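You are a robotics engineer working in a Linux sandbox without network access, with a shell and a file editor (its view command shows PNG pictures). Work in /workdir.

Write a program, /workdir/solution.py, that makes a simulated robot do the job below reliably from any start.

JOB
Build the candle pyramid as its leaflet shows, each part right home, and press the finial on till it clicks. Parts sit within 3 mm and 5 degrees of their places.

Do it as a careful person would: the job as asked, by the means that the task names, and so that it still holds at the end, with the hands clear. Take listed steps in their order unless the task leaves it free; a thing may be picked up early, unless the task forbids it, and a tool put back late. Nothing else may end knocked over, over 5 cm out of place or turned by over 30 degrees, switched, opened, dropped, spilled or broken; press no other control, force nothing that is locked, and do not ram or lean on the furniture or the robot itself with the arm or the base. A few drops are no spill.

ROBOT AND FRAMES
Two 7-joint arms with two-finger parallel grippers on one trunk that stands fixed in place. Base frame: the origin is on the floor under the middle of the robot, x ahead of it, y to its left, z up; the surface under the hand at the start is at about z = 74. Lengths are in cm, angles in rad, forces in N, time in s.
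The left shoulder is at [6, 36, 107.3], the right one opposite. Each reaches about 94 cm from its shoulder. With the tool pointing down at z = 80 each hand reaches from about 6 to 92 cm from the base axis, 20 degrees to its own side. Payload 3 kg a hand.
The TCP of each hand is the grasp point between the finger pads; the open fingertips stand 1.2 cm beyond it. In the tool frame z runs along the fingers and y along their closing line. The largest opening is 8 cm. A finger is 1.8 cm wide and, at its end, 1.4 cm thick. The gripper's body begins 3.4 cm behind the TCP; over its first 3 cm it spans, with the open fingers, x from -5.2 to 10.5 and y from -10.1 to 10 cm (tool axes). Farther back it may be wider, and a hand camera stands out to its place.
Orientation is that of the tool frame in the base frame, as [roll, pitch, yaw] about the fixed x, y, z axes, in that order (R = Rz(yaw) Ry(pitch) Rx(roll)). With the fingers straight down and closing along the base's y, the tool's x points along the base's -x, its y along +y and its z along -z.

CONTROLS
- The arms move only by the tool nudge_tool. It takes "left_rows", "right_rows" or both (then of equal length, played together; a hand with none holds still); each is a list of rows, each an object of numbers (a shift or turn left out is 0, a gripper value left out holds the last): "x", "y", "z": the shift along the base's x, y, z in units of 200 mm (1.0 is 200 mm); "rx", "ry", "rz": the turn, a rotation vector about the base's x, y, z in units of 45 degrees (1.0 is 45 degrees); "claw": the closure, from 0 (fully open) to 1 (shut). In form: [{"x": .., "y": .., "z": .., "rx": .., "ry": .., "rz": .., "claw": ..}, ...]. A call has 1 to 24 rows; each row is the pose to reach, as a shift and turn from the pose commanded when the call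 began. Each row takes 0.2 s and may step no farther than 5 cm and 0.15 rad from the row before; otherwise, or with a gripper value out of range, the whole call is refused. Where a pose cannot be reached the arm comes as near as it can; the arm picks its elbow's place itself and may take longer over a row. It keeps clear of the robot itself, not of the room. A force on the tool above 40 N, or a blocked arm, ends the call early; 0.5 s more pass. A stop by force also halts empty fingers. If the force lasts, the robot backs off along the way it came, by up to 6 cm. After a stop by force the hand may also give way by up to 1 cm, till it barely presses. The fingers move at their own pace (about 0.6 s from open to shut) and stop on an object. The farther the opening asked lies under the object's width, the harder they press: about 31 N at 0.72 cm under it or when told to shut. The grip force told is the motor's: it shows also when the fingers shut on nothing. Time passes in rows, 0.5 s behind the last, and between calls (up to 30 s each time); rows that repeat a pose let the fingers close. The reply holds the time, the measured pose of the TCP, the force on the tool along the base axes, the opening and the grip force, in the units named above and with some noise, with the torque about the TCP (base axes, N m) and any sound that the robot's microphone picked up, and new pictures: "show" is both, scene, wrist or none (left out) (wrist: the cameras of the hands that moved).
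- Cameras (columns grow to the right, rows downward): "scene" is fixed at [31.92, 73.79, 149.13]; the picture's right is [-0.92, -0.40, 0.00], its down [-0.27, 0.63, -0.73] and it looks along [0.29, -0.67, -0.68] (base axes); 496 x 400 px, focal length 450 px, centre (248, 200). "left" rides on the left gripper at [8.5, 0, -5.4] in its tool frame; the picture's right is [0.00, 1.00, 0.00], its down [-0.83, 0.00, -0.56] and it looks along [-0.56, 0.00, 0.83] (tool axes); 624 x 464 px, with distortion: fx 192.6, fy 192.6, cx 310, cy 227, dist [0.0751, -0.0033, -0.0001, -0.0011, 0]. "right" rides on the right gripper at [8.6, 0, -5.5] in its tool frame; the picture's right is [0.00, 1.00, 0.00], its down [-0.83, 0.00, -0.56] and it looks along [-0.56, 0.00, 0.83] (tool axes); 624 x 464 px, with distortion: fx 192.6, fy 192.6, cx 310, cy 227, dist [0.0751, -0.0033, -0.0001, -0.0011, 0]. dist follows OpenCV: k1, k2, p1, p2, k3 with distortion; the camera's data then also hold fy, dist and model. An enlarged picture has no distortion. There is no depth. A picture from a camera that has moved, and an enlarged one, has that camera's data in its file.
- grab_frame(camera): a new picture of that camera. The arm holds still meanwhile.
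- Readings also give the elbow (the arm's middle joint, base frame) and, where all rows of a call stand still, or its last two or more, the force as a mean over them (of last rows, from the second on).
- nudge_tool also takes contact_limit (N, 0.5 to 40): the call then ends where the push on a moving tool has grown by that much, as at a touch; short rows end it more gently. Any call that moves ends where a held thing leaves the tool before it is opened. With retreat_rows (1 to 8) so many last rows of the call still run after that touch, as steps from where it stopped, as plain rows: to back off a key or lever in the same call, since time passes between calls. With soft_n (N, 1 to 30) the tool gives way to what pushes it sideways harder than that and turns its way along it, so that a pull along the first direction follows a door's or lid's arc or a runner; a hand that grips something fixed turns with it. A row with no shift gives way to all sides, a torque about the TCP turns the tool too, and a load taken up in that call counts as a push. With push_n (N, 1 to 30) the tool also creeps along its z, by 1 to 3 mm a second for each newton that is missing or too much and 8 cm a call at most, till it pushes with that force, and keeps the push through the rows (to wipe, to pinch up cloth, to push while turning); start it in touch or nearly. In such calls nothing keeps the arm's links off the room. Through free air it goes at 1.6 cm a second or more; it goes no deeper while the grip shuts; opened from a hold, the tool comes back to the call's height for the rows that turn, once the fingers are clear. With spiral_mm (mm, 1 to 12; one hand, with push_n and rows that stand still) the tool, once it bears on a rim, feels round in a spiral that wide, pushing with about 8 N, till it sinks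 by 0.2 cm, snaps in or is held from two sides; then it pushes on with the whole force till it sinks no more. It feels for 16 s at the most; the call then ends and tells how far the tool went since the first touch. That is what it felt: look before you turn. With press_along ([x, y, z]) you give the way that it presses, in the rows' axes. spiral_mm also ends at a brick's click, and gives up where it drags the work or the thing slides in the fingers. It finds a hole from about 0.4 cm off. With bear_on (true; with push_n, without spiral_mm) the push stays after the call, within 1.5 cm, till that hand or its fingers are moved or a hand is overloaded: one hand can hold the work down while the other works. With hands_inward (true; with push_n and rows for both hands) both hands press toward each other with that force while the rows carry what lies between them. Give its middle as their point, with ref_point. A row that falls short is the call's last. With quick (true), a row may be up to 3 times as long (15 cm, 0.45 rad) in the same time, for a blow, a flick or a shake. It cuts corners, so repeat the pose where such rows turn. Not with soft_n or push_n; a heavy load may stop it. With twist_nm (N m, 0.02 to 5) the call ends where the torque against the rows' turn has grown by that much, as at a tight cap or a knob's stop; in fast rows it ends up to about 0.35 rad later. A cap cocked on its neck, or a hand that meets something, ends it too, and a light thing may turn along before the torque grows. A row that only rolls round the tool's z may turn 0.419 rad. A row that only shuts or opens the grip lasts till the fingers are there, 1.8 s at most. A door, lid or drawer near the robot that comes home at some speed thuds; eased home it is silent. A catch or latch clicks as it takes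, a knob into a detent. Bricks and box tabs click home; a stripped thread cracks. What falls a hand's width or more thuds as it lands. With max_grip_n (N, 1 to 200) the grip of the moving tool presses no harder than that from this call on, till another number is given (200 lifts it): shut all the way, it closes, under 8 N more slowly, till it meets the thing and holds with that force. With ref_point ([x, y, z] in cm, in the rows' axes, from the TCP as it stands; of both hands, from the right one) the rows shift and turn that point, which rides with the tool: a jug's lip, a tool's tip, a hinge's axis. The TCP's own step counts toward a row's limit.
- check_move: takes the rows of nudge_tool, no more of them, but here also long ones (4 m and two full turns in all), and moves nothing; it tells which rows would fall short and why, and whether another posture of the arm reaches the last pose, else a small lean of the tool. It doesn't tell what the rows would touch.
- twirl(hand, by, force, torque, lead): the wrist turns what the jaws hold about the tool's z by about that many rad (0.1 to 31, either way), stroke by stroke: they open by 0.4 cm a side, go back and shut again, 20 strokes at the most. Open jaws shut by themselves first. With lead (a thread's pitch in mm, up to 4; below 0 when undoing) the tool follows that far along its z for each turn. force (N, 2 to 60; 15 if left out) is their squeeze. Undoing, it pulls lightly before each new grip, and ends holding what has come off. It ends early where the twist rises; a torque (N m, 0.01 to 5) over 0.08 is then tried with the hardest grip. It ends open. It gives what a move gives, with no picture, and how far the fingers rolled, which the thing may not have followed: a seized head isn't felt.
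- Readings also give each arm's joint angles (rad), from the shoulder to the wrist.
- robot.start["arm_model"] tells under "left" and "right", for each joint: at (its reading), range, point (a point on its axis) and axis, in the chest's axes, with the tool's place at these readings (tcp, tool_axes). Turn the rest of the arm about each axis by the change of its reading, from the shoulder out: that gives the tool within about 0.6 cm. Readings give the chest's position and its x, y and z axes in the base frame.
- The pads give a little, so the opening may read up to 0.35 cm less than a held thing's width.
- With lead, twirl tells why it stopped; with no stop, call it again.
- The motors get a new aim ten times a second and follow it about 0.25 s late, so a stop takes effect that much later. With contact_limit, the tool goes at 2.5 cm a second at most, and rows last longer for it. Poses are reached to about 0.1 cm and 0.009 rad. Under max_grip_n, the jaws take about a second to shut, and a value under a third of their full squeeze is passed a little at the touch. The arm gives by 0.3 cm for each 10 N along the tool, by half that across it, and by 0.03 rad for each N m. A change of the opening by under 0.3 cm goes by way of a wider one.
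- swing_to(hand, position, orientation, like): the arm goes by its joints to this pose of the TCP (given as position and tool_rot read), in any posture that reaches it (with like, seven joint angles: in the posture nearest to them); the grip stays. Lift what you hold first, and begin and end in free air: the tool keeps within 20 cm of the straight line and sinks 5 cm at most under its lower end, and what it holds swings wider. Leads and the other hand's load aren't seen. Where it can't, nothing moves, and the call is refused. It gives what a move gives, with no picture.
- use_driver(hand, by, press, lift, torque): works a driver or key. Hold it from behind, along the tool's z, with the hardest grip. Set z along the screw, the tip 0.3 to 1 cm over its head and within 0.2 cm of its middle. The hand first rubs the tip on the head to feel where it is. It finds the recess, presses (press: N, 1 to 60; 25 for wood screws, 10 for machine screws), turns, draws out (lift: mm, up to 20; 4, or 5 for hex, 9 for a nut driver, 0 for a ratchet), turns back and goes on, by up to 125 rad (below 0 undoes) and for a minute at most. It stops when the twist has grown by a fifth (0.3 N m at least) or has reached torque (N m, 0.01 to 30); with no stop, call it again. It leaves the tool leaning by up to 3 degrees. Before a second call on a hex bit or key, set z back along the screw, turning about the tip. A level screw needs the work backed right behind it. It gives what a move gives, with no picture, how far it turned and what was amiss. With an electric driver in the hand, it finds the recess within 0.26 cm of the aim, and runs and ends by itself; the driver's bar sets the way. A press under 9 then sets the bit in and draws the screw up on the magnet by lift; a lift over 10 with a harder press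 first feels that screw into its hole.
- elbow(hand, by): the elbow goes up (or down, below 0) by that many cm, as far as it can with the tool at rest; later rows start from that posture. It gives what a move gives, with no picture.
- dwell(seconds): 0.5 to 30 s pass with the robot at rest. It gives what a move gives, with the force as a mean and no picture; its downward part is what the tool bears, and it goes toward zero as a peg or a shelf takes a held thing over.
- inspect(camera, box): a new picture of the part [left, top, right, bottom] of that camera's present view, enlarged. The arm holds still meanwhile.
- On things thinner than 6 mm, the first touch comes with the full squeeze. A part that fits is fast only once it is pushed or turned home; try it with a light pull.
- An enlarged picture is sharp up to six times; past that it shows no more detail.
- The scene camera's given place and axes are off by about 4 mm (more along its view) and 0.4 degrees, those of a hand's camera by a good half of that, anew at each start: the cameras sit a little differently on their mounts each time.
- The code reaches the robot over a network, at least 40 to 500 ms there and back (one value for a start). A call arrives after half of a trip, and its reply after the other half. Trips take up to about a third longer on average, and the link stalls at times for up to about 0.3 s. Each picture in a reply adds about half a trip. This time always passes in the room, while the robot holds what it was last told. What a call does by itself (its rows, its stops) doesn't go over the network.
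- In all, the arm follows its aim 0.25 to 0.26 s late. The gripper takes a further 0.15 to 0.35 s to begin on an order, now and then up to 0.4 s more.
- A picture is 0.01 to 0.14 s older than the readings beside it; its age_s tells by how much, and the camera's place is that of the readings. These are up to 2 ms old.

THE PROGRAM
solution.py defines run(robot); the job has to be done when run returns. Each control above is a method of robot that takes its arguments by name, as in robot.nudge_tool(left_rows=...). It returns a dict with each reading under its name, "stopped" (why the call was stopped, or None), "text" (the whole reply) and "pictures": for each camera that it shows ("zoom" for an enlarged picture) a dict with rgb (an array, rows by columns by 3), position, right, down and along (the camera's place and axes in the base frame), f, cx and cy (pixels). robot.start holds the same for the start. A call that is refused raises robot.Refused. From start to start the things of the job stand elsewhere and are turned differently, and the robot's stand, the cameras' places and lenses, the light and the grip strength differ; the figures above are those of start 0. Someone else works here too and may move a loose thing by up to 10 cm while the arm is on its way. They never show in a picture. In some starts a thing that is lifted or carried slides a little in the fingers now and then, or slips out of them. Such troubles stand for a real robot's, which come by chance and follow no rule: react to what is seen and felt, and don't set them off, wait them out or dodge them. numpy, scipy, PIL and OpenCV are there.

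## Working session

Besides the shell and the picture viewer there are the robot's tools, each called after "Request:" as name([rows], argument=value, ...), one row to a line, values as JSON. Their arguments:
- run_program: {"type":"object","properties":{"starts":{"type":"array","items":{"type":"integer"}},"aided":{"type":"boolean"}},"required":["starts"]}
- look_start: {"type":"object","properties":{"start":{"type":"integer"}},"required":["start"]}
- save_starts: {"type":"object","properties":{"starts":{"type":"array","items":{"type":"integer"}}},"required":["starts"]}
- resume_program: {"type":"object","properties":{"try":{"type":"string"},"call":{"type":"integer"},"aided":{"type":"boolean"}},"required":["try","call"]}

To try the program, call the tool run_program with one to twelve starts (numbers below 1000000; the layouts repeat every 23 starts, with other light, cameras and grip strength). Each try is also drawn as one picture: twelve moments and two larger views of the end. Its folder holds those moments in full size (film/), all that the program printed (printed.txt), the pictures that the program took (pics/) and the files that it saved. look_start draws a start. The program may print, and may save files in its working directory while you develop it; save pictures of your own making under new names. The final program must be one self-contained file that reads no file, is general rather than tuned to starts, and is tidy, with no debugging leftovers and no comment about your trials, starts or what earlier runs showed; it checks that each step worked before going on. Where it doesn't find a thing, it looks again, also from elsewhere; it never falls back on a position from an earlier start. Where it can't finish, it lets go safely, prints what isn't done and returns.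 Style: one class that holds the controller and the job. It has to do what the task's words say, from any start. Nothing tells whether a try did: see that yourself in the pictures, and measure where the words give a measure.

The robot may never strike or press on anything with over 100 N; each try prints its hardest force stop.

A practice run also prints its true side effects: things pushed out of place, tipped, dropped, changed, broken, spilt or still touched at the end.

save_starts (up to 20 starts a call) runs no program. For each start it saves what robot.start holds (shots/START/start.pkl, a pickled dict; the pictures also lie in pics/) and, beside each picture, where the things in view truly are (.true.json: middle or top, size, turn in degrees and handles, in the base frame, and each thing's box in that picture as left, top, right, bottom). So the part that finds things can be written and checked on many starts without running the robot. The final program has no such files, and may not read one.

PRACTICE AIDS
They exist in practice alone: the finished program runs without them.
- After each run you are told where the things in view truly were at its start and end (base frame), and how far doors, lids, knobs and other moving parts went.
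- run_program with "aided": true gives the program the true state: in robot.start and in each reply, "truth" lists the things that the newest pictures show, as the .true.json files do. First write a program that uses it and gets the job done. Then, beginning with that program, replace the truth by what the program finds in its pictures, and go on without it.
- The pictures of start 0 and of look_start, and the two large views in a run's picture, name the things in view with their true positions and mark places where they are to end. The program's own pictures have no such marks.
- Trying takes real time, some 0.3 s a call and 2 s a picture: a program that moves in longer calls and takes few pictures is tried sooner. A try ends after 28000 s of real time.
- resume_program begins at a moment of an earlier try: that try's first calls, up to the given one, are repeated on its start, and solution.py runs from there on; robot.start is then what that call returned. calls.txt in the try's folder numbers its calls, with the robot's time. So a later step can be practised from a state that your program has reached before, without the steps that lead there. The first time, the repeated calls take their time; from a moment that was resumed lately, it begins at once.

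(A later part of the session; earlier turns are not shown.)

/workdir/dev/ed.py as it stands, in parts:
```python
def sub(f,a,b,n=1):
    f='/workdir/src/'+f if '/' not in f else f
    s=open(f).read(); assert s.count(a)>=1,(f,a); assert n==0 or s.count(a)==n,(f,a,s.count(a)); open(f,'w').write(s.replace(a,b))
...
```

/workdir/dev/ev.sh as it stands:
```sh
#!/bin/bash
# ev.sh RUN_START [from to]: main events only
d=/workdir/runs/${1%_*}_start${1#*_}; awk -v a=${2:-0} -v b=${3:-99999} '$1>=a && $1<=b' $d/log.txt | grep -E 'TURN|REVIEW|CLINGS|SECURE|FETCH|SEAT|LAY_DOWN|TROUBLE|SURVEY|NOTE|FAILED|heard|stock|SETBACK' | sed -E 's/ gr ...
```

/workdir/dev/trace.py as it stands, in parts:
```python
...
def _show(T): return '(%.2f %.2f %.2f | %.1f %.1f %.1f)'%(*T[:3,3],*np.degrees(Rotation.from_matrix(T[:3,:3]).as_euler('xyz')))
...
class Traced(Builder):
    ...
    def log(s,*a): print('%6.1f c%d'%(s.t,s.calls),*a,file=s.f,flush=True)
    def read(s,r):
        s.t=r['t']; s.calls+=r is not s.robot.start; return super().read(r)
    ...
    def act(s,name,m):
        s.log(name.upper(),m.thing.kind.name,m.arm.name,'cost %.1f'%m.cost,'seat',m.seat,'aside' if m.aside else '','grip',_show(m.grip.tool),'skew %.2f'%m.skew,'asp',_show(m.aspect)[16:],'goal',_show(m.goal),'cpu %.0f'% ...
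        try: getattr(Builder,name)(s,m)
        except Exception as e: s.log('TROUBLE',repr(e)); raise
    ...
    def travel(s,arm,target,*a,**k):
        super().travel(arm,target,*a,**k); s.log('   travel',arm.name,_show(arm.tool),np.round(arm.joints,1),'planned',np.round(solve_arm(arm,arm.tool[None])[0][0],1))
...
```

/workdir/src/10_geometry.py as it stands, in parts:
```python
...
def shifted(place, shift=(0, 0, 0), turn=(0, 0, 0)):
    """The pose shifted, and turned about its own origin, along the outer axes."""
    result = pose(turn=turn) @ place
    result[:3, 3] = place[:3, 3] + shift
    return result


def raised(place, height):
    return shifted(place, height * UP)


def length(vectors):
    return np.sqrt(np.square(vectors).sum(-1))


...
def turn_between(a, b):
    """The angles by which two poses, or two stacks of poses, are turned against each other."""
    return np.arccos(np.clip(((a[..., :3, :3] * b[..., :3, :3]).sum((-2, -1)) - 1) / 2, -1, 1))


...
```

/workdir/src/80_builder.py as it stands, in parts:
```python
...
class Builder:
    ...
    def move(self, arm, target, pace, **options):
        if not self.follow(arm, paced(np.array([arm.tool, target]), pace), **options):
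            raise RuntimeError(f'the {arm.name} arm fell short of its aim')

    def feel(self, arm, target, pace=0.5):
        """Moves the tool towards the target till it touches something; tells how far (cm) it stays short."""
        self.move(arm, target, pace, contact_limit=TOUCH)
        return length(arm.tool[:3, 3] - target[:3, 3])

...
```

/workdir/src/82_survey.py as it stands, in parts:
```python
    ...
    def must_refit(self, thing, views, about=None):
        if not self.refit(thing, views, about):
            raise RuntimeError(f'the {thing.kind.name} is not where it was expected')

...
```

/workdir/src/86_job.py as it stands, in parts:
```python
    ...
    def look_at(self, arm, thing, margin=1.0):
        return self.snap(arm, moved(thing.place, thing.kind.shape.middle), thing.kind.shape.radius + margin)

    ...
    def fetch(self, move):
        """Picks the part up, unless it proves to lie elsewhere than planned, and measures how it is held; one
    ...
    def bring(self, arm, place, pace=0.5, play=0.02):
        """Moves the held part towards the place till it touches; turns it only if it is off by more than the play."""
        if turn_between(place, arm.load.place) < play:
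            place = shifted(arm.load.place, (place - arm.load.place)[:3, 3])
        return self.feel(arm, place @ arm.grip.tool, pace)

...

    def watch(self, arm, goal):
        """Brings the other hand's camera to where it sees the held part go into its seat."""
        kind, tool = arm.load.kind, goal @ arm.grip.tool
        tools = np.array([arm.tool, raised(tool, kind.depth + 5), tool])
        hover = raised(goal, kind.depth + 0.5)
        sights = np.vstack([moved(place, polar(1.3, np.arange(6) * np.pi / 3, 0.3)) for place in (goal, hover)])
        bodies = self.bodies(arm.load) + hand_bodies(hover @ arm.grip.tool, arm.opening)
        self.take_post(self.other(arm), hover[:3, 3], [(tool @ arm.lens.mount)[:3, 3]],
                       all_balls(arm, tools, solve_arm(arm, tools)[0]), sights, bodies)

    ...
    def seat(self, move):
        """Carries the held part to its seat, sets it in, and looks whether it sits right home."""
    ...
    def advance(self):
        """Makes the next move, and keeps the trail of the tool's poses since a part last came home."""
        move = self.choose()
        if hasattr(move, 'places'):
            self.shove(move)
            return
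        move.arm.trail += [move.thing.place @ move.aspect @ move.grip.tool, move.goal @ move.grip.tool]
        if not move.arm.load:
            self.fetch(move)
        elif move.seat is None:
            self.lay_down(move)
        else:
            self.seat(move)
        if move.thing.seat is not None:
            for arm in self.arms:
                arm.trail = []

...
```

```bash
cd /workdir && cat src/82_survey.py; cat dev/t_rake.py; cat dev/trace.py
```

```text
    # ------------------------------------------------------------ surveying the table
    def floor(self, without=None):
        """The height map of the low things on which others may rest."""
        things = self.all_of(BASE, CANDLE_TRAY, VANE_TRAY, TURNTABLE)
        bodies = [(thing.kind.shape, thing.place) for thing in things if thing is not without]
        return cv2.erode(height_map(bodies, self.ground, self.ground + 3.3), disc(0.3))

    def free_fit(self, kind, start, views, others):
        """A fit of a thing that is neither held nor seated; all but the parts stand flat on the table."""
        def fitted(start):
            return judged_fit(kind.shape, start, views, others, LOOSE if kind.carrier else FLAT,
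                              reach=0.4 + 0.03 * kind.shape.radius)

        fit = fitted(start if kind.carrier else pose((*start[:2, 3], self.ground), heading(start) * UP))
        if kind is VANE and fit.score > FOUND / 2:
            twin = fit.place @ stem_roll(np.pi)
            if peg_evidence(twin, views, others) > peg_evidence(fit.place, views, others) + 0.05:
                return fitted(twin)
        return fit

    def adopt(self, kind, starts, views):
        """Takes the starts that fit the views well as things of that kind, as many as are missing."""
        fits = [self.free_fit(kind, start, views, self.bodies()) for start in starts]
        for fit in sorted(fits, key=lambda f: -f.score):
            if fit.score > FOUND and self.missing(kind) and not coincides(kind.shape, fit.place, self.bodies()):
                self.things.append(Record(kind=kind, place=fit.place, seat=None, aside=False))

    def missing(self, kind):
        return kind.count - len(self.all_of(kind))

    def search(self, kind, views, area):
        """Looks for the missing things of a kind: in their rack and on their seats first, then all over the area."""
        self.adopt(kind, self.slot_places(kind) + self.seat_places(kind), views)
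        if self.missing(kind):
            mark_known(views, self.bodies())
            count = self.missing(kind) + (self.surveys > 1)
            if kind.material == FELT:
                starts = tray_guesses(kind, views, self.ground, self.table)
            else:
                starts = guesses(kind, views, self.floor(), area, 9 + 3 * count)[:2 + 2 * count]
            self.adopt(kind, starts, views)

    def take_stock(self, views):
        """Finds the things that are missing in the views, and maps whatever else lies on the table."""
        for kind in VANE_TRAY, CANDLE_TRAY, LEAFLET, TURNTABLE:
            if self.missing(kind):
                self.search(kind, views, self.table)
        mark_known(views, self.bodies())
        unknown = np.uint8(clutter_map(views, self.ground, self.table) > self.ground + 0.3)
        heaps = cv2.morphologyEx(unknown, cv2.MORPH_OPEN, disc(4.5))
        printed = height_map([(LEAFLET.shape, leaflet.place) for leaflet in self.all_of(LEAFLET)], 0) > 0
        area = cv2.dilate(np.uint8(self.table), disc(2)) > (heaps | printed)
        for kind in CANDLE, PILLAR, BAR, VANE, HUB, TREE, TOADSTOOL, ACORN, FINIAL:
            if self.missing(kind):
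                self.search(kind, views, area)
        mark_known(views, self.bodies())
        self.clutter = clutter_map(views, self.ground, self.table)

    def first_look(self, views):
        """Finds the table and the base, and calibrates the cameras on the base: from afar, then from near."""
        for arm in self.arms:
            arm.tone = table_tone([view for view in views if view.arm is arm])
        self.things, self.table = [], table_cells(views, self.ground)
        self.search(BASE, views, self.table)
        if self.missing(BASE):
            raise RuntimeError('the base is not in sight')
        base = self.things[0]
        base.place = calibrate(self.arms, views, base.place)
        self.take_stock(views)
        views += self.side_views(3, 11)
        base.place = calibrate(self.arms, views, base.place)
        self.ground, self.calibrated = base.place[2, 3], True
        for arm in self.arms:
            self.stay(arm, 1)

    def find_base(self, views):
        """Finds the base again, wherever it now stands with all that sits on it."""
        base = self.all_of(BASE)[0]
        if not self.refit(base, views):
            mark_known(views, [])
            fits = [self.free_fit(BASE, start, views, [])
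                    for start in guesses(BASE, views, height_map([], self.ground), self.table, 12)[:4]]
            fit = max(fits, key=lambda f: f.score, default=None)
            if not fit or fit.score < FOUND / 2:
                raise RuntimeError('the base is not in sight')
            self.relocate(base, nearest_alike(BASE, fit.place, base.place))

    def review(self, things, views):
        """Measures the things anew, forgets those that are gone and notes which parts sit home."""
        for thing in things:
            if not self.refit(thing, views):
                self.forget(thing)
            elif thing.kind.carrier:
                self.note_seat(thing, 1 if thing.seat is None else 2)

    def survey(self):
        """Looks the table over and brings all that is known up to date; where a part lies close to an unknown
        thing, it also takes that thing's heights."""
        views = self.overview()
        if not self.calibrated:
            self.first_look(views)
        self.find_base(views)
        if self.riders(self.all_of(BASE)[0]):
            views += self.side_views(9, 12)
        self.review([thing for thing in self.in_order()[1:] if not self.holder(thing)], views)
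        self.take_stock(views)
        for thing in self.in_order():
            if thing.kind.carrier and thing.seat is None and not self.holder(thing):
                self.note_seat(thing)
        near, sounded = cv2.dilate(self.clutter, np.ones((81, 81))), []
        for point in [moved(thing.place, thing.kind.shape.middle) for thing in self.loose(*STEPS)]:
            if height_at(near, point) > self.ground + 4 and all(length(point - other) > 9 for other in sounded):
                sounded.append(point)
                views.append(self.sound(point))
        if sounded:
            mark_known(views, self.bodies())
            self.clutter = clutter_map(views, self.ground, self.table)

    # ------------------------------------------------------------ keeping track
    def in_order(self):
        return [thing for kind in (BASE, CANDLE_TRAY, VANE_TRAY, LEAFLET, *STEPS) for thing in self.all_of(kind)]

    def forget(self, thing):
        self.things = [t for t in self.things if t is not thing]
        for rider in self.riders(thing):
            rider.seat = None

    def relocate(self, thing, place):
        """Notes a new pose of a thing and of all that sits on it."""
        for rider in self.riders(thing):
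            self.relocate(rider, place @ inverse(thing.place) @ rider.place)
        thing.place = place
        arm = self.holder(thing)
        if arm:
            arm.grip = Record(tool=inverse(place) @ arm.tool, width=arm.grip.width, cost=0)

    def find_spin(self, thing, views):
        """Finds how far the turntable or the hub has spun, by its pegs or sockets and the parts on them, from
        the views that show them all; of turns that look alike, it takes the least."""
        key = moved(thing.place, thing.kind.key.edges[:, 0])
        views = [view for view in views if in_picture(view, pixels_of(view, key)[0]).all()]
        riders = [rider for rider in self.riders(thing) if length(rider.kind.seats[0][:2, 3]) > 0]
        angles = np.linspace(-0.5, 0.5, 181) * (2 * np.pi if riders and thing.kind is TURNTABLE else thing.kind.period)
        turns = np.array([thing.place @ spin(angle) @ inverse(thing.place) for angle in angles])
        mark_known(views, [], [(arm.load.kind.shape, arm.load.place) for arm in self.arms if arm.load])
        scores = likeness(thing.kind.key, turns @ thing.place, views, 0.12) + 0.01
        scores += sum(likeness(rider.kind.shape, turns @ rider.place, views, 0.3) for rider in riders)
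        best = np.argmax(scores * (1 + 0.2 * np.exp(-np.square(angles / 0.15))))
        for body in thing, *riders:
            body.place = turns[best] @ body.place

    def second_guesses(self, thing, views, lost):
        """Other likely poses of a thing: between the pads, near its last pose or, if lost, lying close by."""
        kind, arm = thing.kind, self.holder(thing)
        mark_known(views, self.bodies(thing))
        if arm:
            places = places_in_jaws(arm)
            return places[distinct(kind, places, likeness(kind.shape, places, views, 0.25, 70), 3)]
        starts = polished(kind, np.array([thing.place] * 5), views, 1.2)[:2]
        if lost and kind.carrier:
            near = length(MAP_SPOTS - moved(thing.place, kind.mark)[:2]) < 6
            starts = guesses(kind, views, self.floor(thing), near, 8)[:2] + starts
        return [start for start in starts if not coincides(kind.shape, start, self.bodies(thing))]

    def refit(self, thing, views, about=None):
        """Measures a thing anew near its last pose; tells whether it is there, as it is taken to be while hidden."""
        def fitted(start):
            if arm:
                return judged_fit(kind.shape, start, views, others, HELD, arm.tool)
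            if thing.seat is not None:
                return judged_fit(shape, start, views, others, SEATED, thing.place if about is None else about)
            return self.free_fit(kind, start, views, others)

        kind, arm = thing.kind, self.holder(thing)
        if thing.seat is not None and kind.key:
            self.find_spin(thing, views)
        shape, members = self.measured(thing)
        others = self.bodies(*members)
        fit = fitted(places_in_jaws(arm)[0] if arm else thing.place)
        unseen = fit.shown < (HIDDEN / 3 if thing.seat is None else HIDDEN)
        if thing.seat is None and fit.score < (SURE if kind.carrier else FOUND):
            for start in self.second_guesses(thing, views, fit.score < FOUND):
                second = fitted(start)
                fit = second if second.score > fit.score + 0.05 else fit
        if fit.score > (FOUND if thing.seat is None and not arm else FOUND / 2):
            self.relocate(thing, nearest_alike(kind, fit.place, thing.place))
            return True
        return unseen

    def must_refit(self, thing, views, about=None):
        if not self.refit(thing, views, about):
            raise RuntimeError(f'the {thing.kind.name} is not where it was expected')

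    def note_seat(self, thing, leniency=1.0):
        """Notes whether a part sits right home, and on which seat; for the finial it is the click that tells."""
        kind, thing.seat = thing.kind, None
        if kind is FINIAL:
            leniency = 3 * self.clicked
        for seat, place in zip(self.free_seats(kind), self.seat_places(kind)):
            homes = place @ pose(turn=(0, SAG * (kind is VANE), 0)) @ kind.aspects[kind.aspect_costs <= ALIKE]
            home = homes[turn_between(homes, thing.place).argmin()]
            turn = angle_between(home[:3, 2], thing.place[:3, 2]) if is_round(kind) else turn_between(home, thing.place)
            off = moved(thing.place - home, kind.shape.middle * is_round(kind))
            if length(off / (0.4, 0.4, 0.25)) < leniency and turn < 0.11 * leniency:
                thing.seat = seat
                if kind is not VANE:
                    self.relocate(thing, seated_pose(kind, home, thing.place))
exec(open('/workdir/dev/t_plan.py').read())
def first(r,t): return next(i for i,d in enumerate(records(r)) if d['t']>=t and not any(a['load'] for a in d['arms']))
for r,t,lay in [('035_216',149,1),('035_216',330,1),('035_216',520,1),('035_217',279,1),('035_217',560,1),('031_184',80,0),('031_184',250,0),('031_184',500,0)]:
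    b=state(r,first(r,t),lay); t0=time.process_time()
    print(r,t,[(x.kind.name,show(x.place),'%.1f'%b.take_cost(x,b.loose(*STEPS))) for x in b.far_out()],sum(x.seat is not None for x in b.things))
    m=b.raking([]); print('   ',say(m),'' if m.cost==np.inf else (np.round(m.stroke.sweep,1),round(m.stroke.cost,1),show(m.goal@m.grip.tool)),'cpu %.1f'%(time.process_time()-t0))


import pickle, time, traceback, warnings
warnings.filterwarnings('ignore',message='Gimbal')
LIMIT=2400
class Cut(BaseException): pass
_register=register
def register(view,*a):
    old=view.place; _register(view,*a); _B[0].log('   reg',np.round((view.place-old)[:3,3],2))
_B=[]
def _show(T): return '(%.2f %.2f %.2f | %.1f %.1f %.1f)'%(*T[:3,3],*np.degrees(Rotation.from_matrix(T[:3,:3]).as_euler('xyz')))
_judged=judged_fit; _FITS=[]
def judged_fit(*a,**k):
    f=_judged(*a,**k); _FITS.append(f); return f
class Traced(Builder):
    def __init__(s,robot):
        s.f=open('log.txt','w'); s.d=open('fits.pkl','wb'); s.t=0; s.n=0; s.calls=0; s.fits=0; s.brief=[]; s.quiet=False; super().__init__(robot)
    def log(s,*a): print('%6.1f c%d'%(s.t,s.calls),*a,file=s.f,flush=True)
    def read(s,r):
        s.t=r['t']; s.calls+=r is not s.robot.start; return super().read(r)
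    def attempt(s,action,*a):
        if s.t>LIMIT: raise Cut('time')
        def logged():
            try: action(*a)
            except Exception as e:
                s.log('SETBACK',repr(e)[:200], '' if isinstance(e,RuntimeError) else traceback.format_exc()); s.stalls=getattr(s,'stalls',[])+[sum(t.seat is not None for t in s.things)]
                if len(s.stalls)>3 and s.stalls[-1]<=s.stalls[-4]: raise Cut('stuck')
                raise
        return super().attempt(logged)
    def advance(s):
        if s.t>LIMIT: raise Cut('time')
        super().advance()
    def straighten(s,arm,c):
        old=arm.joints; n=s.calls; super().straighten(arm,c)
        if s.calls>n: s.log('   straighten',arm.name,'%.1f'%c,np.round(old,1),np.round(arm.joints,1))
    def clings(s,arm,thing):
        global likeness
        keep=likeness; got=[]
        def likeness(*a): got.append(keep(*a)); return got[-1]
        try: r=super().clings(arm,thing)
        finally: likeness=keep
        s.log('  CLINGS' if r else '  free',thing.kind.name,np.round(got[0],2))
        return r
    def sound(s,p): s.log('  sound',np.round(p)); return super().sound(p)
    def find_spin(s,thing,views):
        old=thing.place; super().find_spin(thing,views); s.log('  spin',thing.kind.name,'%.1f'%np.degrees(wrapped(heading(thing.place)-heading(old))))
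    def secure(s,a): s.log('  SECURE',a.load.kind.name,a.opening); super().secure(a); s.log('  SECURE held',a.opening)
    def command(s,arm,steps,opening=None,**o):
        rob=s.robot; s.last=None
        class Spy:
            def nudge_tool(_,**k): s.last=rob.nudge_tool(**k); return s.last
            def __getattr__(_,n): return getattr(rob,n)
        s.robot=Spy()
        try: return super().command(arm,steps,opening,**o)
        finally:
            s.robot=rob; r=s.last
            if r:
                extra=[l[:200] for l in r['text'].split('\n') if l.strip() and not l.startswith(('left_','right_','chest','t:','left joints','right joints','stops so far'))]
                extra=['TOUCH'+l[14:18] if 'as much as was asked' in l else l for l in extra]
                if extra or (o and set(o)!={'contact_limit'}) or (opening and len(steps)==2 and not steps.any()): s.log('   cmd',arm.name[0],len(steps),o,_show(arm.tool),'F',r[arm.name+'_force'],'w',arm.opening,r[arm.name+'_gripper_force'],*extra)
    def snap(s,*a):
        v=super().snap(*a); v.index=s.n; s.n+=1; s.calls+=1; return v
    def state(s): return dict(things=[(t.kind.name,t.place,t.seat) for t in s.things],ground=s.ground,arms=[dict(tool=a.tool,opening=a.opening,joints=a.joints,tone=a.tone,correction=a.correction,shift=a.shift,bias=a.bias,load=[k for k,t in enumerate(s.things) if t is a.load],grip=a.grip and (a.grip.tool,a.grip.width)) for a in s.arms])
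    def dump(s,what,views,**k):
        pickle.dump(dict(what=what,t=s.t,**s.state(),views=[dict(index=v.index,arm=v.arm.name,place=v.place,given=v.given,reading=v.reading,f=v.f,centre=v.centre,hands=[(0 if h is FINGER else 1 if h is PALM else 2,p) for h,p in v.hands]) for v in views],**k),s.d); s.d.flush(); s.fits+=1
    def refit(s,thing,views,about=None):
        s.dump('refit',views,thing=[k for k,t in enumerate(s.things) if t is thing][0],about=about); old=thing.place; _FITS.clear(); ok=super().refit(thing,views,about)
        s.log('  fit#%d'%(s.fits-1),thing.kind.name,'held' if s.holder(thing) else 'loose' if thing.seat is None else 'seated','OK' if ok else 'FAILED',['%.2f/%.2f'%(f.score,f.quality) for f in _FITS],'sh %.1f'%_FITS[0].shown,'d',np.round(thing.place[:3,3]-old[:3,3],2),np.round(np.degrees(turn_of(thing.place@inverse(old))),1),_show(thing.place))
        return ok
    def take_stock(s,views):
        s.dump('stock',views); super().take_stock(views); s.log('stock#%d'%(s.fits-1),'missing',[k.name for k in (BASE,VANE_TRAY,CANDLE_TRAY,LEAFLET,*STEPS) if s.missing(k)])
    def survey(s):
        s.log('SURVEY'); super().survey()
        for t in s.things: s.log('    ',t.kind.name,t.seat,_show(t.place))
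        for a in s.arms: s.log('    cal',_show(a.correction),np.round(a.shift,2),np.round(a.bias,2))
        pickle.dump(dict(things=[(t.kind.name,t.place) for t in s.things],seats=[t.seat for t in s.things],clutter=s.clutter,table=s.table),open('lay%d.pkl'%s.surveys,'wb'))
    def act(s,name,m):
        s.log(name.upper(),m.thing.kind.name,m.arm.name,'cost %.1f'%m.cost,'seat',m.seat,'aside' if m.aside else '','grip',_show(m.grip.tool),'skew %.2f'%m.skew,'asp',_show(m.aspect)[16:],'goal',_show(m.goal),'cpu %.0f'%time.process_time())
        try: getattr(Builder,name)(s,m)
        except Exception as e: s.log('TROUBLE',repr(e)); raise
    def shove(s,m): s.log('TURN',m.thing.kind.name,m.arm.name,'%.0f cost %.1f'%(np.degrees(turn_of(m.places[-1]@inverse(m.places[0]))[2]),m.cost)); super().shove(m)
    def set_down(s,a): s.log('SET_DOWN',a.load.kind.name); super().set_down(a)
    def review(s,*a): s.log('REVIEW'); super().review(*a)
    def fetch(s,m): s.act('fetch',m)
    def seat(s,m): s.act('seat',m)
    def lay_down(s,m): s.act('lay_down',m)
    def note_seat(s,thing,*a):
        old=thing.place; was=thing.seat; super().note_seat(thing,*a)
        if was is None and thing.seat is None and length((old[:3,3]-s.centre())[:2])>12: return
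        if not a or thing.seat is None and was is not None: s.log('  NOTE',thing.kind.name,thing.seat,'off',np.round(old[:3,3]-thing.place[:3,3],2),'%.1f deg'%np.degrees(turn_between(old,thing.place)))
    def bring(s,arm,place,*a):
        r=super().bring(arm,place,*a)
        s.log('   bring',a,'rest',np.round((arm.load.place-place)[:3,3],2),'%.1f deg'%np.degrees(turn_between(arm.load.place,place))); return r
    def take_post(s,arm,point,*a):
        ok=super().take_post(arm,point,*a); s.log('   post',arm.name,ok,np.round((arm.tool@arm.lens.mount)[:3,3]-point),np.round(arm.joints,1)); return ok
    def travel(s,arm,target,*a,**k):
        super().travel(arm,target,*a,**k); s.log('   travel',arm.name,_show(arm.tool),np.round(arm.joints,1),'planned',np.round(solve_arm(arm,arm.tool[None])[0][0],1))
def run(robot):
    b=Traced(robot); _B.append(b)
    try: b.build()
    except Cut as e: print('CUT',e)
    except Exception: print(traceback.format_exc()[-400:]); b.log(traceback.format_exc())
    print('t %.0f cpu %.0f'%(b.t,time.process_time()))
```

```bash
cd /workdir && cat src/20_parts.py | head -150; cat src/50_arms.py | head -150
```

```text
# ---------------------------------------------------------------- the things of the job
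PALE, OAK, WALNUT, CHERRY, RED, FIR, BRASS, WHITE, FELT, TABLE, PAPER, STEEL = range(12)
ACROSS_X = pose(turn=np.full(3, 2 * np.pi / 3 / np.sqrt(3)))    # draws a (y, z) outline out along x
ACROSS_Y = pose(turn=(np.pi / 2, 0, 0))                         # draws an (x, z) outline out along y
BASE_TOP, DISC_TOP, SHAFT_TOP, HUB_TOP, TRAY_TOP = 2.19, 0.77, 14.08, 1.8, 0.9
CUPS = [(x, y, BASE_TOP) for x in (-5.53, 5.53) for y in (-6.59, 6.59)]
PEGS = [spin(k * 2 * np.pi / 3) @ pose((4, 0, DISC_TOP)) for k in range(3)]
SOCKETS = [spin(k * np.pi / 3) @ pose((2, 0, HUB_TOP)) for k in range(6)]
DROOP = pose(turn=(0, .05, 0))                                  # how a vane hangs in a socket
SQUARE = np.array(rectangle(-0.36, 0.36, -0.36, 0.36))


def turned(material, *profile, place=np.eye(4), step=0.2):
    """A lathed solid with flat ends, from its profile as radius, height, radius, height, ..."""
    corners = np.reshape(profile, (-1, 2))
    return lathe(material, np.vstack([corners[0] * (0, 1), corners, corners[-1] * (0, 1)]), place, step)


def bore(radius, bottom, top, x=0.0):
    return prism(WALNUT, circle(radius, 12), bottom, top, pose((x, 0, 0)), hollow=True)


def base_shape():
    angles = np.arange(96) * np.pi / 48
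    rim = polar(10.3 + 0.55 * np.abs(np.cos(8 * angles)), angles)[:, :2]
    cups = [turned(BRASS, 1.48, 0, 1.48, .17, .93, .17, .93, 1.45, .98, 1.45, .98, 1.6, .725, 1.6, .725, .2,
                   place=pose(cup)) for cup in CUPS]
    return make_shape(prism(WALNUT, rim, 0, .72, step=.35), turned(WALNUT, 10.3, .7, 10.3, BASE_TOP, step=.35), *cups,
                      turned(BRASS, 1.2, 0, 1.2, .19, .39, .19, .39, 2.88, .29, 2.98, place=pose((0, 0, BASE_TOP))),
                      bore(.52, .8, BASE_TOP, -7.8), bore(.52, .8, BASE_TOP, 7.8))


def turntable_shape():
    return make_shape(turned(PALE, 5.79, 0, 5.79, DISC_TOP, step=.25),
                      turned(PALE, 1.29, DISC_TOP, 1.1, 1.12, 1.1, 3.39, .6, 4, .6, SHAFT_TOP),
                      turned(BRASS, .328, SHAFT_TOP, .328, 16.89, .25, 16.97), bore(.43, 0, 3),
                      *[turned(PALE, .3, 0, .3, 1.04, .22, 1.12, place=peg) for peg in PEGS])


def pillar_shape():
    half = np.reshape([.38, 0, .484, .12, .484, 1.34, .885, 1.34, .885, 2.15, .57, 2.43, .85, 2.79, .6, 3.25, .85, 5,
                       .896, 6.845], (-1, 2))
    return make_shape(turned(CHERRY, *half, *(half[-2::-1] * (1, -1) + (0, 13.69))))


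def bar_shape():
    end, middle = polar(1.6, np.linspace(-2.29, 2.29, 17)) + (7.81, 0, 0), polar(1.8, np.linspace(.73, 2.41, 8))
    half = np.vstack([end, middle])[:, :2]
    return make_shape(prism(WALNUT, np.vstack([half, -half]), 0, 1.38),
                      bore(.553, 0, 1.38, -7.81), bore(.7, 0, 1.38), bore(.553, 0, 1.38, 7.81))


def vane_peg():
    return block(PALE, (-.33, .33), (-.33, .33), (-1.29, .05), step=.12)


def vane_shape():
    half = np.reshape([3.2, .55, 7.37, 2, 8.4, 2.18, 9.05, 2.01, 9.66, 1.69, 10.24, .98], (-1, 2))
    blade = np.vstack([half * (1, -1), (10.47, 0), half[::-1]])
    return make_shape(block(PALE, (-.54, 3.27), (-.58, .58), (0, 1.15), step=.15), vane_peg(),
                      prism(PALE, blade, -.115, .115, pose((0, 0, .57), (np.pi / 6, 0, 0))))


def stem_roll(angle):
    """The motion that rolls a vane about its stem."""
    return pose((0, 0, .575), (angle, 0, 0)) @ pose((0, 0, -.575))


def tray_shape(*racks):
    return make_shape(block(FELT, (-16, 16), (-12.5, 12.5), (0, TRAY_TOP), step=.45),
                      *[block(OAK, x, y, (TRAY_TOP - .05, top), step=.3) for x, y, top in racks])


def make_kind(name, shape, period, mark, material, rests=(), count=1):
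    """period: the turn about z after which it looks the same (0 if round); mark: a point within its main
    material; rests: the (roll, pitch) in degrees in which it can lie, apart from upright."""
    rests = [pose(turn=Rotation.from_euler('xy', rest, degrees=True).as_rotvec()) for rest in [(0, 0), *rests]]
    return Record(name=name, shape=shape, period=period, mark=np.array(mark, float), material=material, rests=rests,
                  count=count, key=None, tray=None, slots=[], carrier=None)


def detail(shape, inside):
    """The part of a shape whose points pass a test."""
    edges, faces = inside(shape.edges[:, 0]), inside(shape.faces[:, 0])
    return Record(edges=shape.edges[edges], crease=shape.crease[edges], faces=shape.faces[faces],
                  materials=shape.materials[faces], middle=shape.middle, radius=shape.radius)


BASE = make_kind('base', base_shape(), np.pi, (0, 8, BASE_TOP), WALNUT)
TURNTABLE = make_kind('turntable', turntable_shape(), 2 * np.pi / 3, (-3, 0, DISC_TOP), PALE, [(0, 108)])
TREE = make_kind('fir tree', make_shape(
    turned(PALE, 1.1, 0, 1.1, 1.58), bore(.35, 0, 1),
    turned(FIR, 1.49, 1.58, .7, 2.88, 1.195, 2.88, .5, 4.18, .84, 4.18, .04, 5.99)), 0, (0, 0, 2.6), FIR,
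    [(0, 103)])
TOADSTOOL = make_kind('toadstool', make_shape(
    turned(WHITE, 1.1, 0, 1.1, 1.42, .95, 1.45, .72, 3.08), bore(.35, 0, 1),
    turned(RED, 1.445, 3.08, 1.39, 3.56, 1.14, 4.05, .85, 4.3, .45, 4.5)), 0, (0, 0, 3.6), RED, [(0, 84)])
ACORN = make_kind('acorn', make_shape(
    turned(WALNUT, 1.1, 0, 1.1, 1.38, .72, 1.4, 1.38, 2.16, 1.37, 2.82), bore(.35, 0, 1),
    turned(CHERRY, 1.22, 2.82, 1.23, 3.89, .785, 4.56, .1, 5.25)), 0, (0, 0, 3.7), CHERRY, [(0, 91)])
CANDLE = make_kind('candle', make_shape(turned(RED, .6, 0, .694, .09, .694, 5.75, .15, 6.5)), 0, (0, 0, 3), RED,
                   [(0, 90)], 4)
PILLAR = make_kind('pillar', pillar_shape(), 0, (0, 0, 6.85), CHERRY, [(0, 90)], 2)
BAR = make_kind('bridge bar', bar_shape(), np.pi, (3.5, 0, .7), WALNUT, [(90, 0)])
HUB = make_kind('hub', make_shape(
    turned(CHERRY, 2.895, 0, 2.895, HUB_TOP), bore(.374, 0, HUB_TOP),
    *[prism(CHERRY, SQUARE, -1.4, 0, socket, .12, hollow=True) for socket in SOCKETS]), np.pi / 3, (0, 0, .9), CHERRY,
    [(0, 90)])
VANE = make_kind('vane', vane_shape(), 2 * np.pi, (7.6, 0, .57), PALE, [(-37, 8), (-80, -6), (155, 4), (102, -6)], 6)
FINIAL = make_kind('finial', make_shape(
    turned(WALNUT, 1.1, 0, 1.09, .43, .8, .7, 1.11, 1.5, 1.08, 2.41, .68, 2.88, .18, 3.41), bore(.39, 0, 1)), 0,
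    (0, 0, 1.7), WALNUT, [(0, 90)])
CANDLE_TRAY = make_kind('candle tray', tray_shape(((10.5, 13.5), (-11, 11), 2.4), ((-3, 7.5), (-9.5, -6.5), 2.4)),
                        2 * np.pi, (0, 0, TRAY_TOP), FELT)
VANE_TRAY = make_kind('vane tray', tray_shape(((-15, 15), (8.8, 11.2), 2.72)), 2 * np.pi, (0, 0, TRAY_TOP), FELT)
LEAFLET = make_kind('leaflet', make_shape(
    prism(PAPER, [(0, 0), (19.8, 0), (12.5, 27.3), (-.2, .5)], -21, 21, ACROSS_Y, .6)), 2 * np.pi, (1, 0, 4), PAPER)

# What tells how a thing is turned, and where the racks hold parts.
TURNTABLE.key = detail(TURNTABLE.shape, lambda p: (np.abs(length(p[:, :2]) - 4) < .4) & (p[:, 2] > DISC_TOP / 2))
HUB.key = detail(HUB.shape, lambda p: (np.abs(length(p[:, :2]) - 2) < .6) & (p[:, 2] > HUB_TOP / 2))
for tray in CANDLE_TRAY, VANE_TRAY:
    tray.key = detail(tray.shape, lambda p: p[:, 2] > TRAY_TOP + .3)
VANE_PEG = make_shape(vane_peg())
CANDLE.tray, CANDLE.slots = CANDLE_TRAY, [pose((12, 5.5 * k - 8.25, TRAY_TOP)) for k in range(4)]
PILLAR.tray, PILLAR.slots = CANDLE_TRAY, [pose((x, -8, 1.05)) for x in (-.45, 5.55)]
VANE.tray = VANE_TRAY
VANE.slots = [pose((5.2 * k - 13, 10, 2.74), (0, 0, -np.pi / 2)) @ DROOP for k in range(6)]


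def with_vanes(shape, sockets):
    """The shape with a vane in each of the sockets; of their edges only those of the stems count."""
    whole, stem = Record(**vars(shape)), detail(VANE.shape, lambda p: length(p) < 3.6)
    for place in [socket @ DROOP for socket in sockets]:
        edges = stem.edges @ place[:3, :3].T + np.outer([1, 0, 0, 0], place[:3, 3])
        solids = [Record(**vars(solid) | {'local': solid.local @ inverse(place)}) for solid in VANE.shape.solids]
        whole.edges, whole.crease = np.concatenate([whole.edges, edges]), np.r_[whole.crease, stem.crease]
        whole.solids = whole.solids + solids
        whole.radius = length(moved(place, stem.middle) - shape.middle) + stem.radius
    return whole


# ---------------------------------------------------------------- the hands and the arms
FINGER = make_shape(prism(STEEL, [(0, 1.2), (0, -.5), (.9, -2.2), (.9, -3.4), (2.5, -3.4), (2.5, -2.2), (1.5, -.5),
                                  (1.5, 1.2)], -.9, .9, ACROSS_X, .33))
PALM = make_shape(
    prism(STEEL, [(-1.8, -3.4), (-2.3, -10.5), (2.3, -10.5), (1.8, -3.4)], -10.3, 10.3, ACROSS_Y, .6),
    prism(STEEL, [(-1.8, -3.5), (-3.2, -9), (-3.2, -11.3), (3.2, -11.3), (3.2, -9), (1.8, -3.5)], -6, 6, ACROSS_Y, .6))
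FITTINGS = make_shape(
    block(STEEL, (-5.2, -2), (-1.7, 1.7), (-8.2, -4.4), step=.6),
    prism(STEEL, [(2.5, -9), (2.5, -10.5), (8, -9.2), (11.1, -6.9), (9.2, -4.8), (7.3, -6.1)], -1.3, 1.3, ACROSS_Y, .6),
    prism(STEEL, circle(4.6, 16), -16, -11.2, step=.8), prism(STEEL, circle(5.5, 16), -26, -16, step=1.5),
    block(STEEL, (-2.5, 2.5), (-9.5, 9.5), (-15.5, -11), step=1))
HAND_BALLS = np.array([(0, 0, -2), (0, -5, -7), (0, 5, -7), (6, 0, -7), (0, 0, -15), (0, 0, -23)], float)
FOREARM_BALLS = np.array([(-.5, 0), (4, 0), (8, 0), (8, 7), (6, 14), (2, 20), (0, 27), (0, 35)])    # inward, back
BALL, LINK = 7.0, 6.2   # the radius of these balls against the other arm, and against things
FULL_OPENING = 8.0
CAMERA, CAMERA_PITCH = np.array([8.5, 0, -5.4]), 0.98    # its place on the hand, and its dip with the fingers down


def skin(shape, spacing):
    """Points about that far apart on a shape's surface, those on its creases first."""
    points = np.vstack([shape.edges[shape.crease > 0, 0], shape.faces[:, 0]])
    return points[np.unique(np.floor(points / spacing), axis=0, return_index=True)[1]].astype(np.float32)


FINGER_SKIN = np.vstack([FINGER.hull, skin(FINGER, 0.6)])
BODY_SKIN = np.vstack([PALM.hull, FITTINGS.hull, skin(PALM, 1.2), skin(FITTINGS, 1.2)])


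def finger_places(opening):
    return [spin(angle) @ pose((0, opening / 2, 0)) for angle in (0, np.pi)]


def finger_skin(opening):
    return np.vstack([moved(place, FINGER_SKIN) for place in finger_places(opening)])


def hand_bodies(tool, opening):
    return [(FINGER, tool @ place) for place in finger_places(opening - 0.1)] + [(PALM, tool), (FITTINGS, tool)]


def pointing(position, yaw=0.0, tilt=0.0):
    """A tool pose with the fingers down, tilted ahead (camera low) and then turned about the vertical."""
    return pose(position, (0, 0, yaw)) @ pose(turn=(0, np.pi - tilt, 0))


def frame(position, axes):
    place = pose(position)
    place[:3, :3] = Rotation.from_matrix(np.transpose(axes)).as_matrix()
    return place


def tool_pose(name, reply):
    return pose(reply[f'{name}_position'], Rotation.from_euler('xyz', reply[f'{name}_tool_rot']).as_rotvec())


def camera_pose(picture):
    return frame(picture['position'], [picture[axis] for axis in ('right', 'down', 'along')])


def make_arm(name, start):
    """An arm's kinematic model in the base frame and its camera, yet to be calibrated."""
    model, chest = start['arm_model'][name], frame(start['chest position'], start['chest axes'])
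    axes, (low, high) = unit(model['axis']) @ chest[:3, :3].T, np.transpose(model['range'])
    margins = np.array([.08, .08, .08, .08, .08, .08, .25])
    picture = start['pictures'][name]
    lens = Record(f=picture['f'], centre=np.array([picture['cx'], picture['cy']]), dist=picture['dist'],
                  size=np.array(np.shape(picture['rgb'])[1::-1]),
                  mount=inverse(tool_pose(name, start)) @ camera_pose(picture))
    return Record(name=name, side=1 if name == 'left' else -1, at=np.array(model['at']), axes=axes,
                  points=moved(chest, np.array(model['point'])), crosses=np.cross(np.eye(3), axes[:, None]),
                  home=chest @ frame(model['tcp'], model['tool_axes']),
                  low=np.maximum(low + margins, [-9, -9, -9, 0.62, -2.3, 0.2, -9]),
                  high=np.minimum(high - margins, [9, 9, 9, 9, 2.3, 9, 9]),
                  lens=lens, correction=np.eye(4), shift=np.zeros(3), bias=np.zeros(3), tone=None,
                  play=np.zeros(3), load=None, grip=None, failures=[], trail=[])


def arm_chain(arm, joints):
    """The tool's poses, and each joint's points and axes, for rows of joint angles."""
    turn, shift = np.tile(np.eye(3), (len(joints), 1, 1)), 0
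    points, axes = np.empty((2, len(joints), 7, 3))
    for k, angle in enumerate((joints - arm.at).T[..., None, None]):
        points[:, k], axes[:, k] = turn @ arm.points[k] + shift, turn @ arm.axes[k]
        cross = arm.crosses[k]
        turn = turn @ (np.eye(3) + np.sin(angle) * cross + (1 - np.cos(angle)) * (cross @ cross))
        shift = points[:, k] - turn @ arm.points[k]
    tools = np.tile(np.eye(4), (len(joints), 1, 1))
    tools[:, :3, :3], tools[:, :3, 3] = turn, shift
    return tools @ arm.home, points, axes


def arm_balls(arm, joints):
    """Centres of the balls that cover the forearm and the wrist."""
    _, points, axes = arm_chain(arm, joints)
    wrist, inward, along = points[:, 5], -arm.side * axes[:, 5], axes[:, 4]
    back = along * np.sign(((points[:, 3] - wrist) * along).sum(1, keepdims=True))
    return wrist[:, None] + FOREARM_BALLS @ np.stack([inward, back], 1)


def spread_over(tools, points):
    """Points given in the tool frame, for each of the tool poses."""
    return points @ tools[:, :3, :3].transpose(0, 2, 1) + tools[:, None, :3, 3]


def solve_arm(arm, targets):
    """Joint angles with the elbow up for each tool pose, and their strain (infinite where out of reach)."""
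    joints = np.tile(arm.at * [1, 1, 0, 1, 0, 1, 1], (len(targets), 1))
    middle, ease = (arm.low + arm.high) / 2, np.array([1, 1, .6, 1, 1, 1, 3])
    for attempt in range(16):
        tools, points, axes = arm_chain(arm, joints)
        twist = np.cross(tools[:, :3, :3], targets[:, :3, :3], axis=1).sum(2)
        error = np.c_[(targets[:, :3, 3] - tools[:, :3, 3]) / 40, twist / 2]
        if attempt == 0:
            match = (tools[:, :3, :2] * targets[:, :3, :2]).sum((1, 2))
            joints[:, 6] += np.arctan2((twist * axes[:, 6]).sum(1), match)
            continue
        rates = np.concatenate([np.cross(axes, tools[:, None, :3, 3] - points) / 40, axes], 2)
        pull = -joints * [0, 0, .15, 0, .1, 0, 0] * (attempt < 12)
        eased = rates * ease[:, None]
        wanted = error - np.einsum('njk,nj->nk', rates, pull)
        step = pull + (eased @ np.linalg.solve(rates.transpose(0, 2, 1) @ eased + 0.004 * np.eye(6),
                                               wanted[..., None]))[..., 0]
        joints += step / np.maximum(1, np.abs(step).max(1, keepdims=True) / 0.5)
        joints[:, :6] = np.clip(joints[:, :6], arm.low[:6], arm.high[:6])
    joints[:, 6] = middle[6] + wrapped(joints[:, 6] - middle[6])
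    margin = np.minimum(joints - arm.low, arm.high - joints)
    crossed = np.maximum(0, -arm.side * points[:, 5, 1] - 8)
    strain = np.square(np.maximum(0, 1 - margin / 0.4)).sum(1) + (crossed / 14) ** 2
    strain += 0.2 * joints[:, 4] ** 2 + (joints[:, 2] / 1.4) ** 4
    return joints, np.where((length(error) < 0.004) & (margin.min(1) >= 0) & (crossed < 28), strain, np.inf)


def planned_posture(arm):
    """The joint angles planned for the tool's present pose, and how far (rad) the shoulder has strayed from them."""
    (joints,), (strain,) = solve_arm(arm, arm.reading[None])
    return joints, np.abs(joints - arm.joints)[:3].max() if strain < np.inf else 0.0


def within_reach(arm, tools):
    """The tool poses, with those that are too far away drawn in towards the shoulder."""
    tools, far = tools.copy(), np.arange(len(tools))
    for _ in range(10):
        joints, strain = solve_arm(arm, tools[far])
        far = far[np.isinf(strain) & (joints[:, 3] < arm.low[3] + 0.15)]
        if not len(far):
            break
        tools[far, :2, 3] -= 1.5 * unit(tools[far, :2, 3] - arm.points[1, :2])
    return tools
```

```bash
cd /workdir && cat dev/t_plan.py; cat dev/mkresume.py; cat dev/build.sh; export OMP_NUM_THREADS=1; timeout 400 python dev/t_rake.py 2>&1 | cut -c1-260
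```

```text
"""t_plan.py RUN record# : builder in the state of that record, for planning"""
exec(open('/workdir/dev/rp.py').read().split("if __name__")[0])
def state(r,n,lay=-1):
    d=records(r)[n]; d=dict(d,views=[]); b,_=restore(r,d)
    l=sorted(glob.glob(rundir(r)+'/lay*.pkl'))[lay]; x=pickle.load(open(l,'rb')); b.clutter=x['clutter']; b.table=x['table']; return b
def say(m): return 'inf' if m.cost==np.inf else '%s %s cost %.1f grip %s goal %s'%(m.thing.kind.name,m.arm.name,m.cost,show(m.grip.tool),show(m.goal) if hasattr(m,'goal') else '')
"""mkresume.py RUN_START record# : writes /tmp/resume.py, a tail (after trace.py) that goes on from that record's state"""
exec(open('/workdir/dev/rp.py').read().split("if __name__")[0])
import base64, zlib
r,n=sys.argv[1],int(sys.argv[2]); d=records(r)[n]; d.pop('views')
st=pickle.load(open('/workdir/shots/%s/start.pkl'%r.split('_')[1],'rb')); st=dict(st,pictures={k:dict(v,rgb=np.zeros(np.shape(v['rgb']),np.uint8)) for k,v in st['pictures'].items()})
x=pickle.load(open(sorted(glob.glob(rundir(r)+'/lay*.pkl'))[int(sys.argv[3]) if len(sys.argv)>3 else 0],'rb'))
blob=base64.b64encode(zlib.compress(pickle.dumps((d,st,x['clutter'],x['table'])))).decode()
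open('/tmp/resume.py','w').write('''
import base64, zlib
BLOB=%r
def run(robot):
    d,st,clutter,table=pickle.loads(zlib.decompress(base64.b64decode(BLOB)))
    class Proxy:
        start=st
        def __getattr__(_,n): return getattr(robot,n)
    b=Traced(Proxy()); _B.append(b); K={k.name:k for k in [BASE,VANE_TRAY,CANDLE_TRAY,LEAFLET,*STEPS]}
    b.things=[Record(kind=K[n],place=p,seat=s,aside=False) for n,p,s in d['things']]; b.ground=d['ground']; b.clutter=clutter; b.table=table; b.calibrated=True; b.surveys=1
    for a,x in zip(b.arms,d['arms']): vars(a).update({k:x[k] for k in('tone','correction','shift','bias')})
    b.stay(b.arms[0],1); skip=[1]; survey=b.survey
    b.survey=lambda: skip.pop() if skip else survey()
    global LIMIT; LIMIT=b.t+400
    try: b.build()
    except Cut as e: print('CUT',e)
'''%blob); print(d['t'],d['what'],len(blob))
#!/bin/bash
# build.sh [dev-tail ...] : concatenates src (and dev tails) into solution.py
cd /workdir; cat src/*.py "$@" > solution.py; python -c "import ast;ast.parse(open('solution.py').read())" && wc -l solution.py
035_216 149 [('vane', '(88.57 0.90 75.22 | -37.8 7.7 8.1)', 'inf')] 0
    pillar left cost 6.3 grip (0.07 0.00 11.84 | 180.0 -12.0 180.0) goal (94.60 -1.03 74.47 | 0.0 -43.0 -7.1) (array([-3.1,  7.4, -0. ]), np.float64(5.4), '(86.65 -0.04 83.19 | 180.0 31.0 172.9)') cpu 5.4
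035_216 330 [('vane', '(88.57 0.90 75.22 | -37.8 7.7 8.1)', 'inf')] 4
    pillar left cost 12.8 grip (0.11 0.00 11.83 | 180.0 -18.0 180.0) goal (93.43 -1.76 74.47 | 0.0 -43.0 -35.7) (array([ 0. ,  8.5, -0. ]), np.float64(8.6), '(86.95 2.90 83.20 | 180.0 25.0 144.3)') cpu 4.2
035_216 520 [('vane', '(88.57 0.90 75.22 | -37.8 7.7 8.1)', 'inf')] 7
    pillar left cost 12.8 grip (0.11 0.00 11.83 | 180.0 -18.0 180.0) goal (93.43 -1.76 74.47 | 0.0 -43.0 -35.7) (array([ 0. ,  8.5, -0. ]), np.float64(8.6), '(86.95 2.90 83.20 | 180.0 25.0 144.3)') cpu 4.1
035_217 279 [('vane', '(94.85 1.70 75.13 | -35.8 8.2 165.8)', 'inf'), ('vane', '(84.91 19.19 75.08 | -36.1 7.8 -104.2)', '10.8'), ('toadstool', '(87.95 36.97 73.84 | -0.9 -0.4 -27.4)', '0.1')] 1
    inf  cpu 4.1
035_217 560 [('vane', '(94.85 1.70 75.13 | -35.8 8.2 165.8)', 'inf'), ('vane', '(84.91 19.19 75.08 | -36.1 7.8 -104.2)', '10.8')] 6
    inf  cpu 4.3
031_184 80 [('vane', '(95.72 9.10 75.30 | -36.1 7.8 138.0)', 'inf')] 0
    pillar left cost 5.7 grip (0.11 0.00 11.83 | 180.0 -18.0 180.0) goal (95.92 12.83 74.47 | 0.0 -43.0 -29.7) (array([-8.9, -1.2, -0. ]), np.float64(4.6), '(88.98 16.79 83.21 | 180.0 25.0 150.3)') cpu 5.9
031_184 250 [('vane', '(95.72 9.10 75.30 | -36.1 7.8 138.0)', 'inf')] 3
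    pillar left cost 9.9 grip (0.11 0.00 11.83 | 180.0 -18.0 180.0) goal (95.92 12.83 74.47 | 0.0 -43.0 -29.7) (array([-8.9, -1.2, -0. ]), np.float64(4.6), '(88.98 16.79 83.21 | 180.0 25.0 150.3)') cpu 4.2
031_184 500 [('vane', '(95.72 9.10 75.30 | -36.1 7.8 138.0)', 'inf')] 8
    pillar left cost 9.9 grip (0.11 0.00 11.83 | 180.0 -18.0 180.0) goal (95.92 12.83 74.47 | 0.0 -43.0 -29.7) (array([-8.9, -1.2, -0. ]), np.float64(4.6), '(88.98 16.79 83.21 | 180.0 25.0 150.3)') cpu 4.5
```

```bash
cd /workdir && cat > /tmp/e.py <<'EOF'
exec(open('/workdir/dev/ed.py').read())
sub('src/86_job.py','''    def watch(self, arm, goal):''','''    def rake(self, move):
        """Sets the foot of the held pillar down behind a part that lies too far out, and draws that nearer."""
        arm, pillar, far, planned = move.arm, move.thing, move.far, move.far.place
        self.rakes += 1
        self.travel(arm, raised(move.goal @ arm.grip.tool, 5))
        self.must_refit(pillar, [self.look_at(arm, pillar)])
        self.must_refit(far, [self.look_at(arm, far)])
        if length((far.place - planned)[:3, 3]) > 1 or turn_between(move.goal, pillar.place) > 0.25:
            return
        self.bring(arm, move.goal)
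        self.feel(arm, shifted(arm.tool, move.stroke.sweep))
        self.feel(arm, raised(arm.tool, 5))
        far.place = shifted(far.place, move.stroke.push)
        self.must_refit(far, [self.look_at(arm, far, 4)])

    def watch(self, arm, goal):''')
sub('src/86_job.py','''            self.fetch(move)
        elif move.seat is None:''','''            self.fetch(move)
        elif hasattr(move, 'stroke'):
            self.rake(move)
        elif move.seat is None:''')
sub('dev/trace.py','''    def seat(s,m): s.act('seat',m)''','''    def seat(s,m): s.act('seat',m)
    def rake(s,m): s.log('  stroke',np.round(m.stroke.sweep,1),m.far.kind.name,_show(m.far.place)); s.act('rake',m)''')
EOF
python /tmp/e.py; cat dev/ed.py; for r in 035_216 031_184; do echo $r; dev/ev.sh $r 0 260 | cut -c1-170 | head -24; done; ls shots
```

```text
def sub(f,a,b,n=1):
    f='/workdir/src/'+f if '/' not in f else f
    s=open(f).read(); assert s.count(a)>=1,(f,a); assert n==0 or s.count(a)==n,(f,a,s.count(a)); open(f,'w').write(s.replace(a,b))
def swap(f,start,end,new):
    """replaces from the start marker up to (not including) the end marker"""
    f='/workdir/src/'+f if '/' not in f else f
    s=open(f).read(); assert s.count(start)==1,(start,s.count(start)); i=s.index(start); j=s.index(end,i+1) if end else len(s); open(f,'w').write(s[:i]+new+s[j:])
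035_216
   0.0 SURVEY
  23.1 stock#0 missing []
  64.9 REVIEW
  64.9 stock#24 missing []
  81.2 FETCH vane left cost 16.0 seat None aside goal (51.49 36.00 76.07 | -22.0 8.0 -45.0)
 102.6   fit#25 vane loose FAILED ['0.00/0.04', '0.19/0.24', '0.00/0.00', '0.00/0.00', '0.13/0.19', '0.26/0.37', '0.07/0.09', '0.1
 102.6 TROUBLE ('the vane is not where it was expected')
 102.6 SETBACK ('the vane is not where it was expected') 
 108.8 SURVEY
 133.2 REVIEW
 133.2 stock#49 missing []
 148.5 FETCH turntable left cost 0.0 seat 0  goal (65.92 5.03 76.39 | -0.0 0.0 -104.9)
 168.5 SEAT turntable left cost 0.0 seat 0  goal (65.92 5.03 76.39 | -0.0 0.0 -104.9)
 192.1   NOTE turntable 0 off [-0.03 -0.02  0.02] 0.2 deg
 192.1 FETCH toadstool left cost 2.0 seat 0  goal (69.80 6.04 77.18 | -0.0 0.0 -135.6)
 216.9 SEAT toadstool left cost 1.2 seat 0  goal (69.80 6.04 77.18 | -0.0 0.0 -135.6)
 246.2   NOTE toadstool 0 off [0.05 0.03 0.05] 0.3 deg
 246.2 FETCH acorn right cost 4.3 seat 0  goal (63.13 7.95 77.18 | -0.1 -0.0 148.4)
031_184
   0.0 SURVEY
  19.1 stock#0 missing []
  55.8 REVIEW
  55.8 stock#24 missing []
  65.4 FETCH vane left cost 22.2 seat None aside goal (62.26 -21.21 76.03 | 3.0 8.0 90.0)
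  79.5 FETCH turntable left cost 0.0 seat 0  goal (66.14 10.04 76.40 | -0.1 -0.0 -135.0)
 100.8 SEAT turntable left cost 0.0 seat 0  goal (66.14 10.04 76.40 | -0.1 0.0 -90.0)
 126.8   NOTE turntable 0 off [-0.03  0.    0.02] 0.0 deg
 126.8 FETCH acorn right cost 4.7 seat 0  goal (62.68 11.97 77.21 | 0.0 -0.0 165.2)
 154.2 SEAT acorn right cost 1.5 seat 0  goal (62.68 11.97 77.21 | 0.0 -0.0 165.2)
 182.9   NOTE acorn 0 off [ 0.04 -0.01  0.06] 1.2 deg
 182.9 FETCH toadstool left cost 1.5 seat 0  goal (69.66 11.96 77.23 | 0.0 -0.0 -150.6)
 205.0 SEAT toadstool left cost 1.2 seat 0  goal (69.66 11.96 77.23 | 0.0 -0.0 -150.6)
 244.2   NOTE toadstool 0 off [-0.   -0.02  0.03] 0.5 deg
 244.2 FETCH fir tree left cost 12.4 seat 0  goal (66.06 6.00 77.24 | -0.0 0.0 -45.5)
0
1
10
11
12
13
14
15
16
17
18
19
191
194
2
20
201
21
22
23
24
25
3
4
46
5
6
7
8
9
```

Request:
save_starts(starts=[184,216,217])

```text
shots/184: start.pkl, pics/000_scene.true.json, pics/000_right.true.json, pics/000_left.true.json
shots/216: start.pkl, pics/000_scene.true.json, pics/000_right.true.json, pics/000_left.true.json
shots/217: start.pkl, pics/000_scene.true.json, pics/000_right.true.json, pics/000_left.true.json
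```

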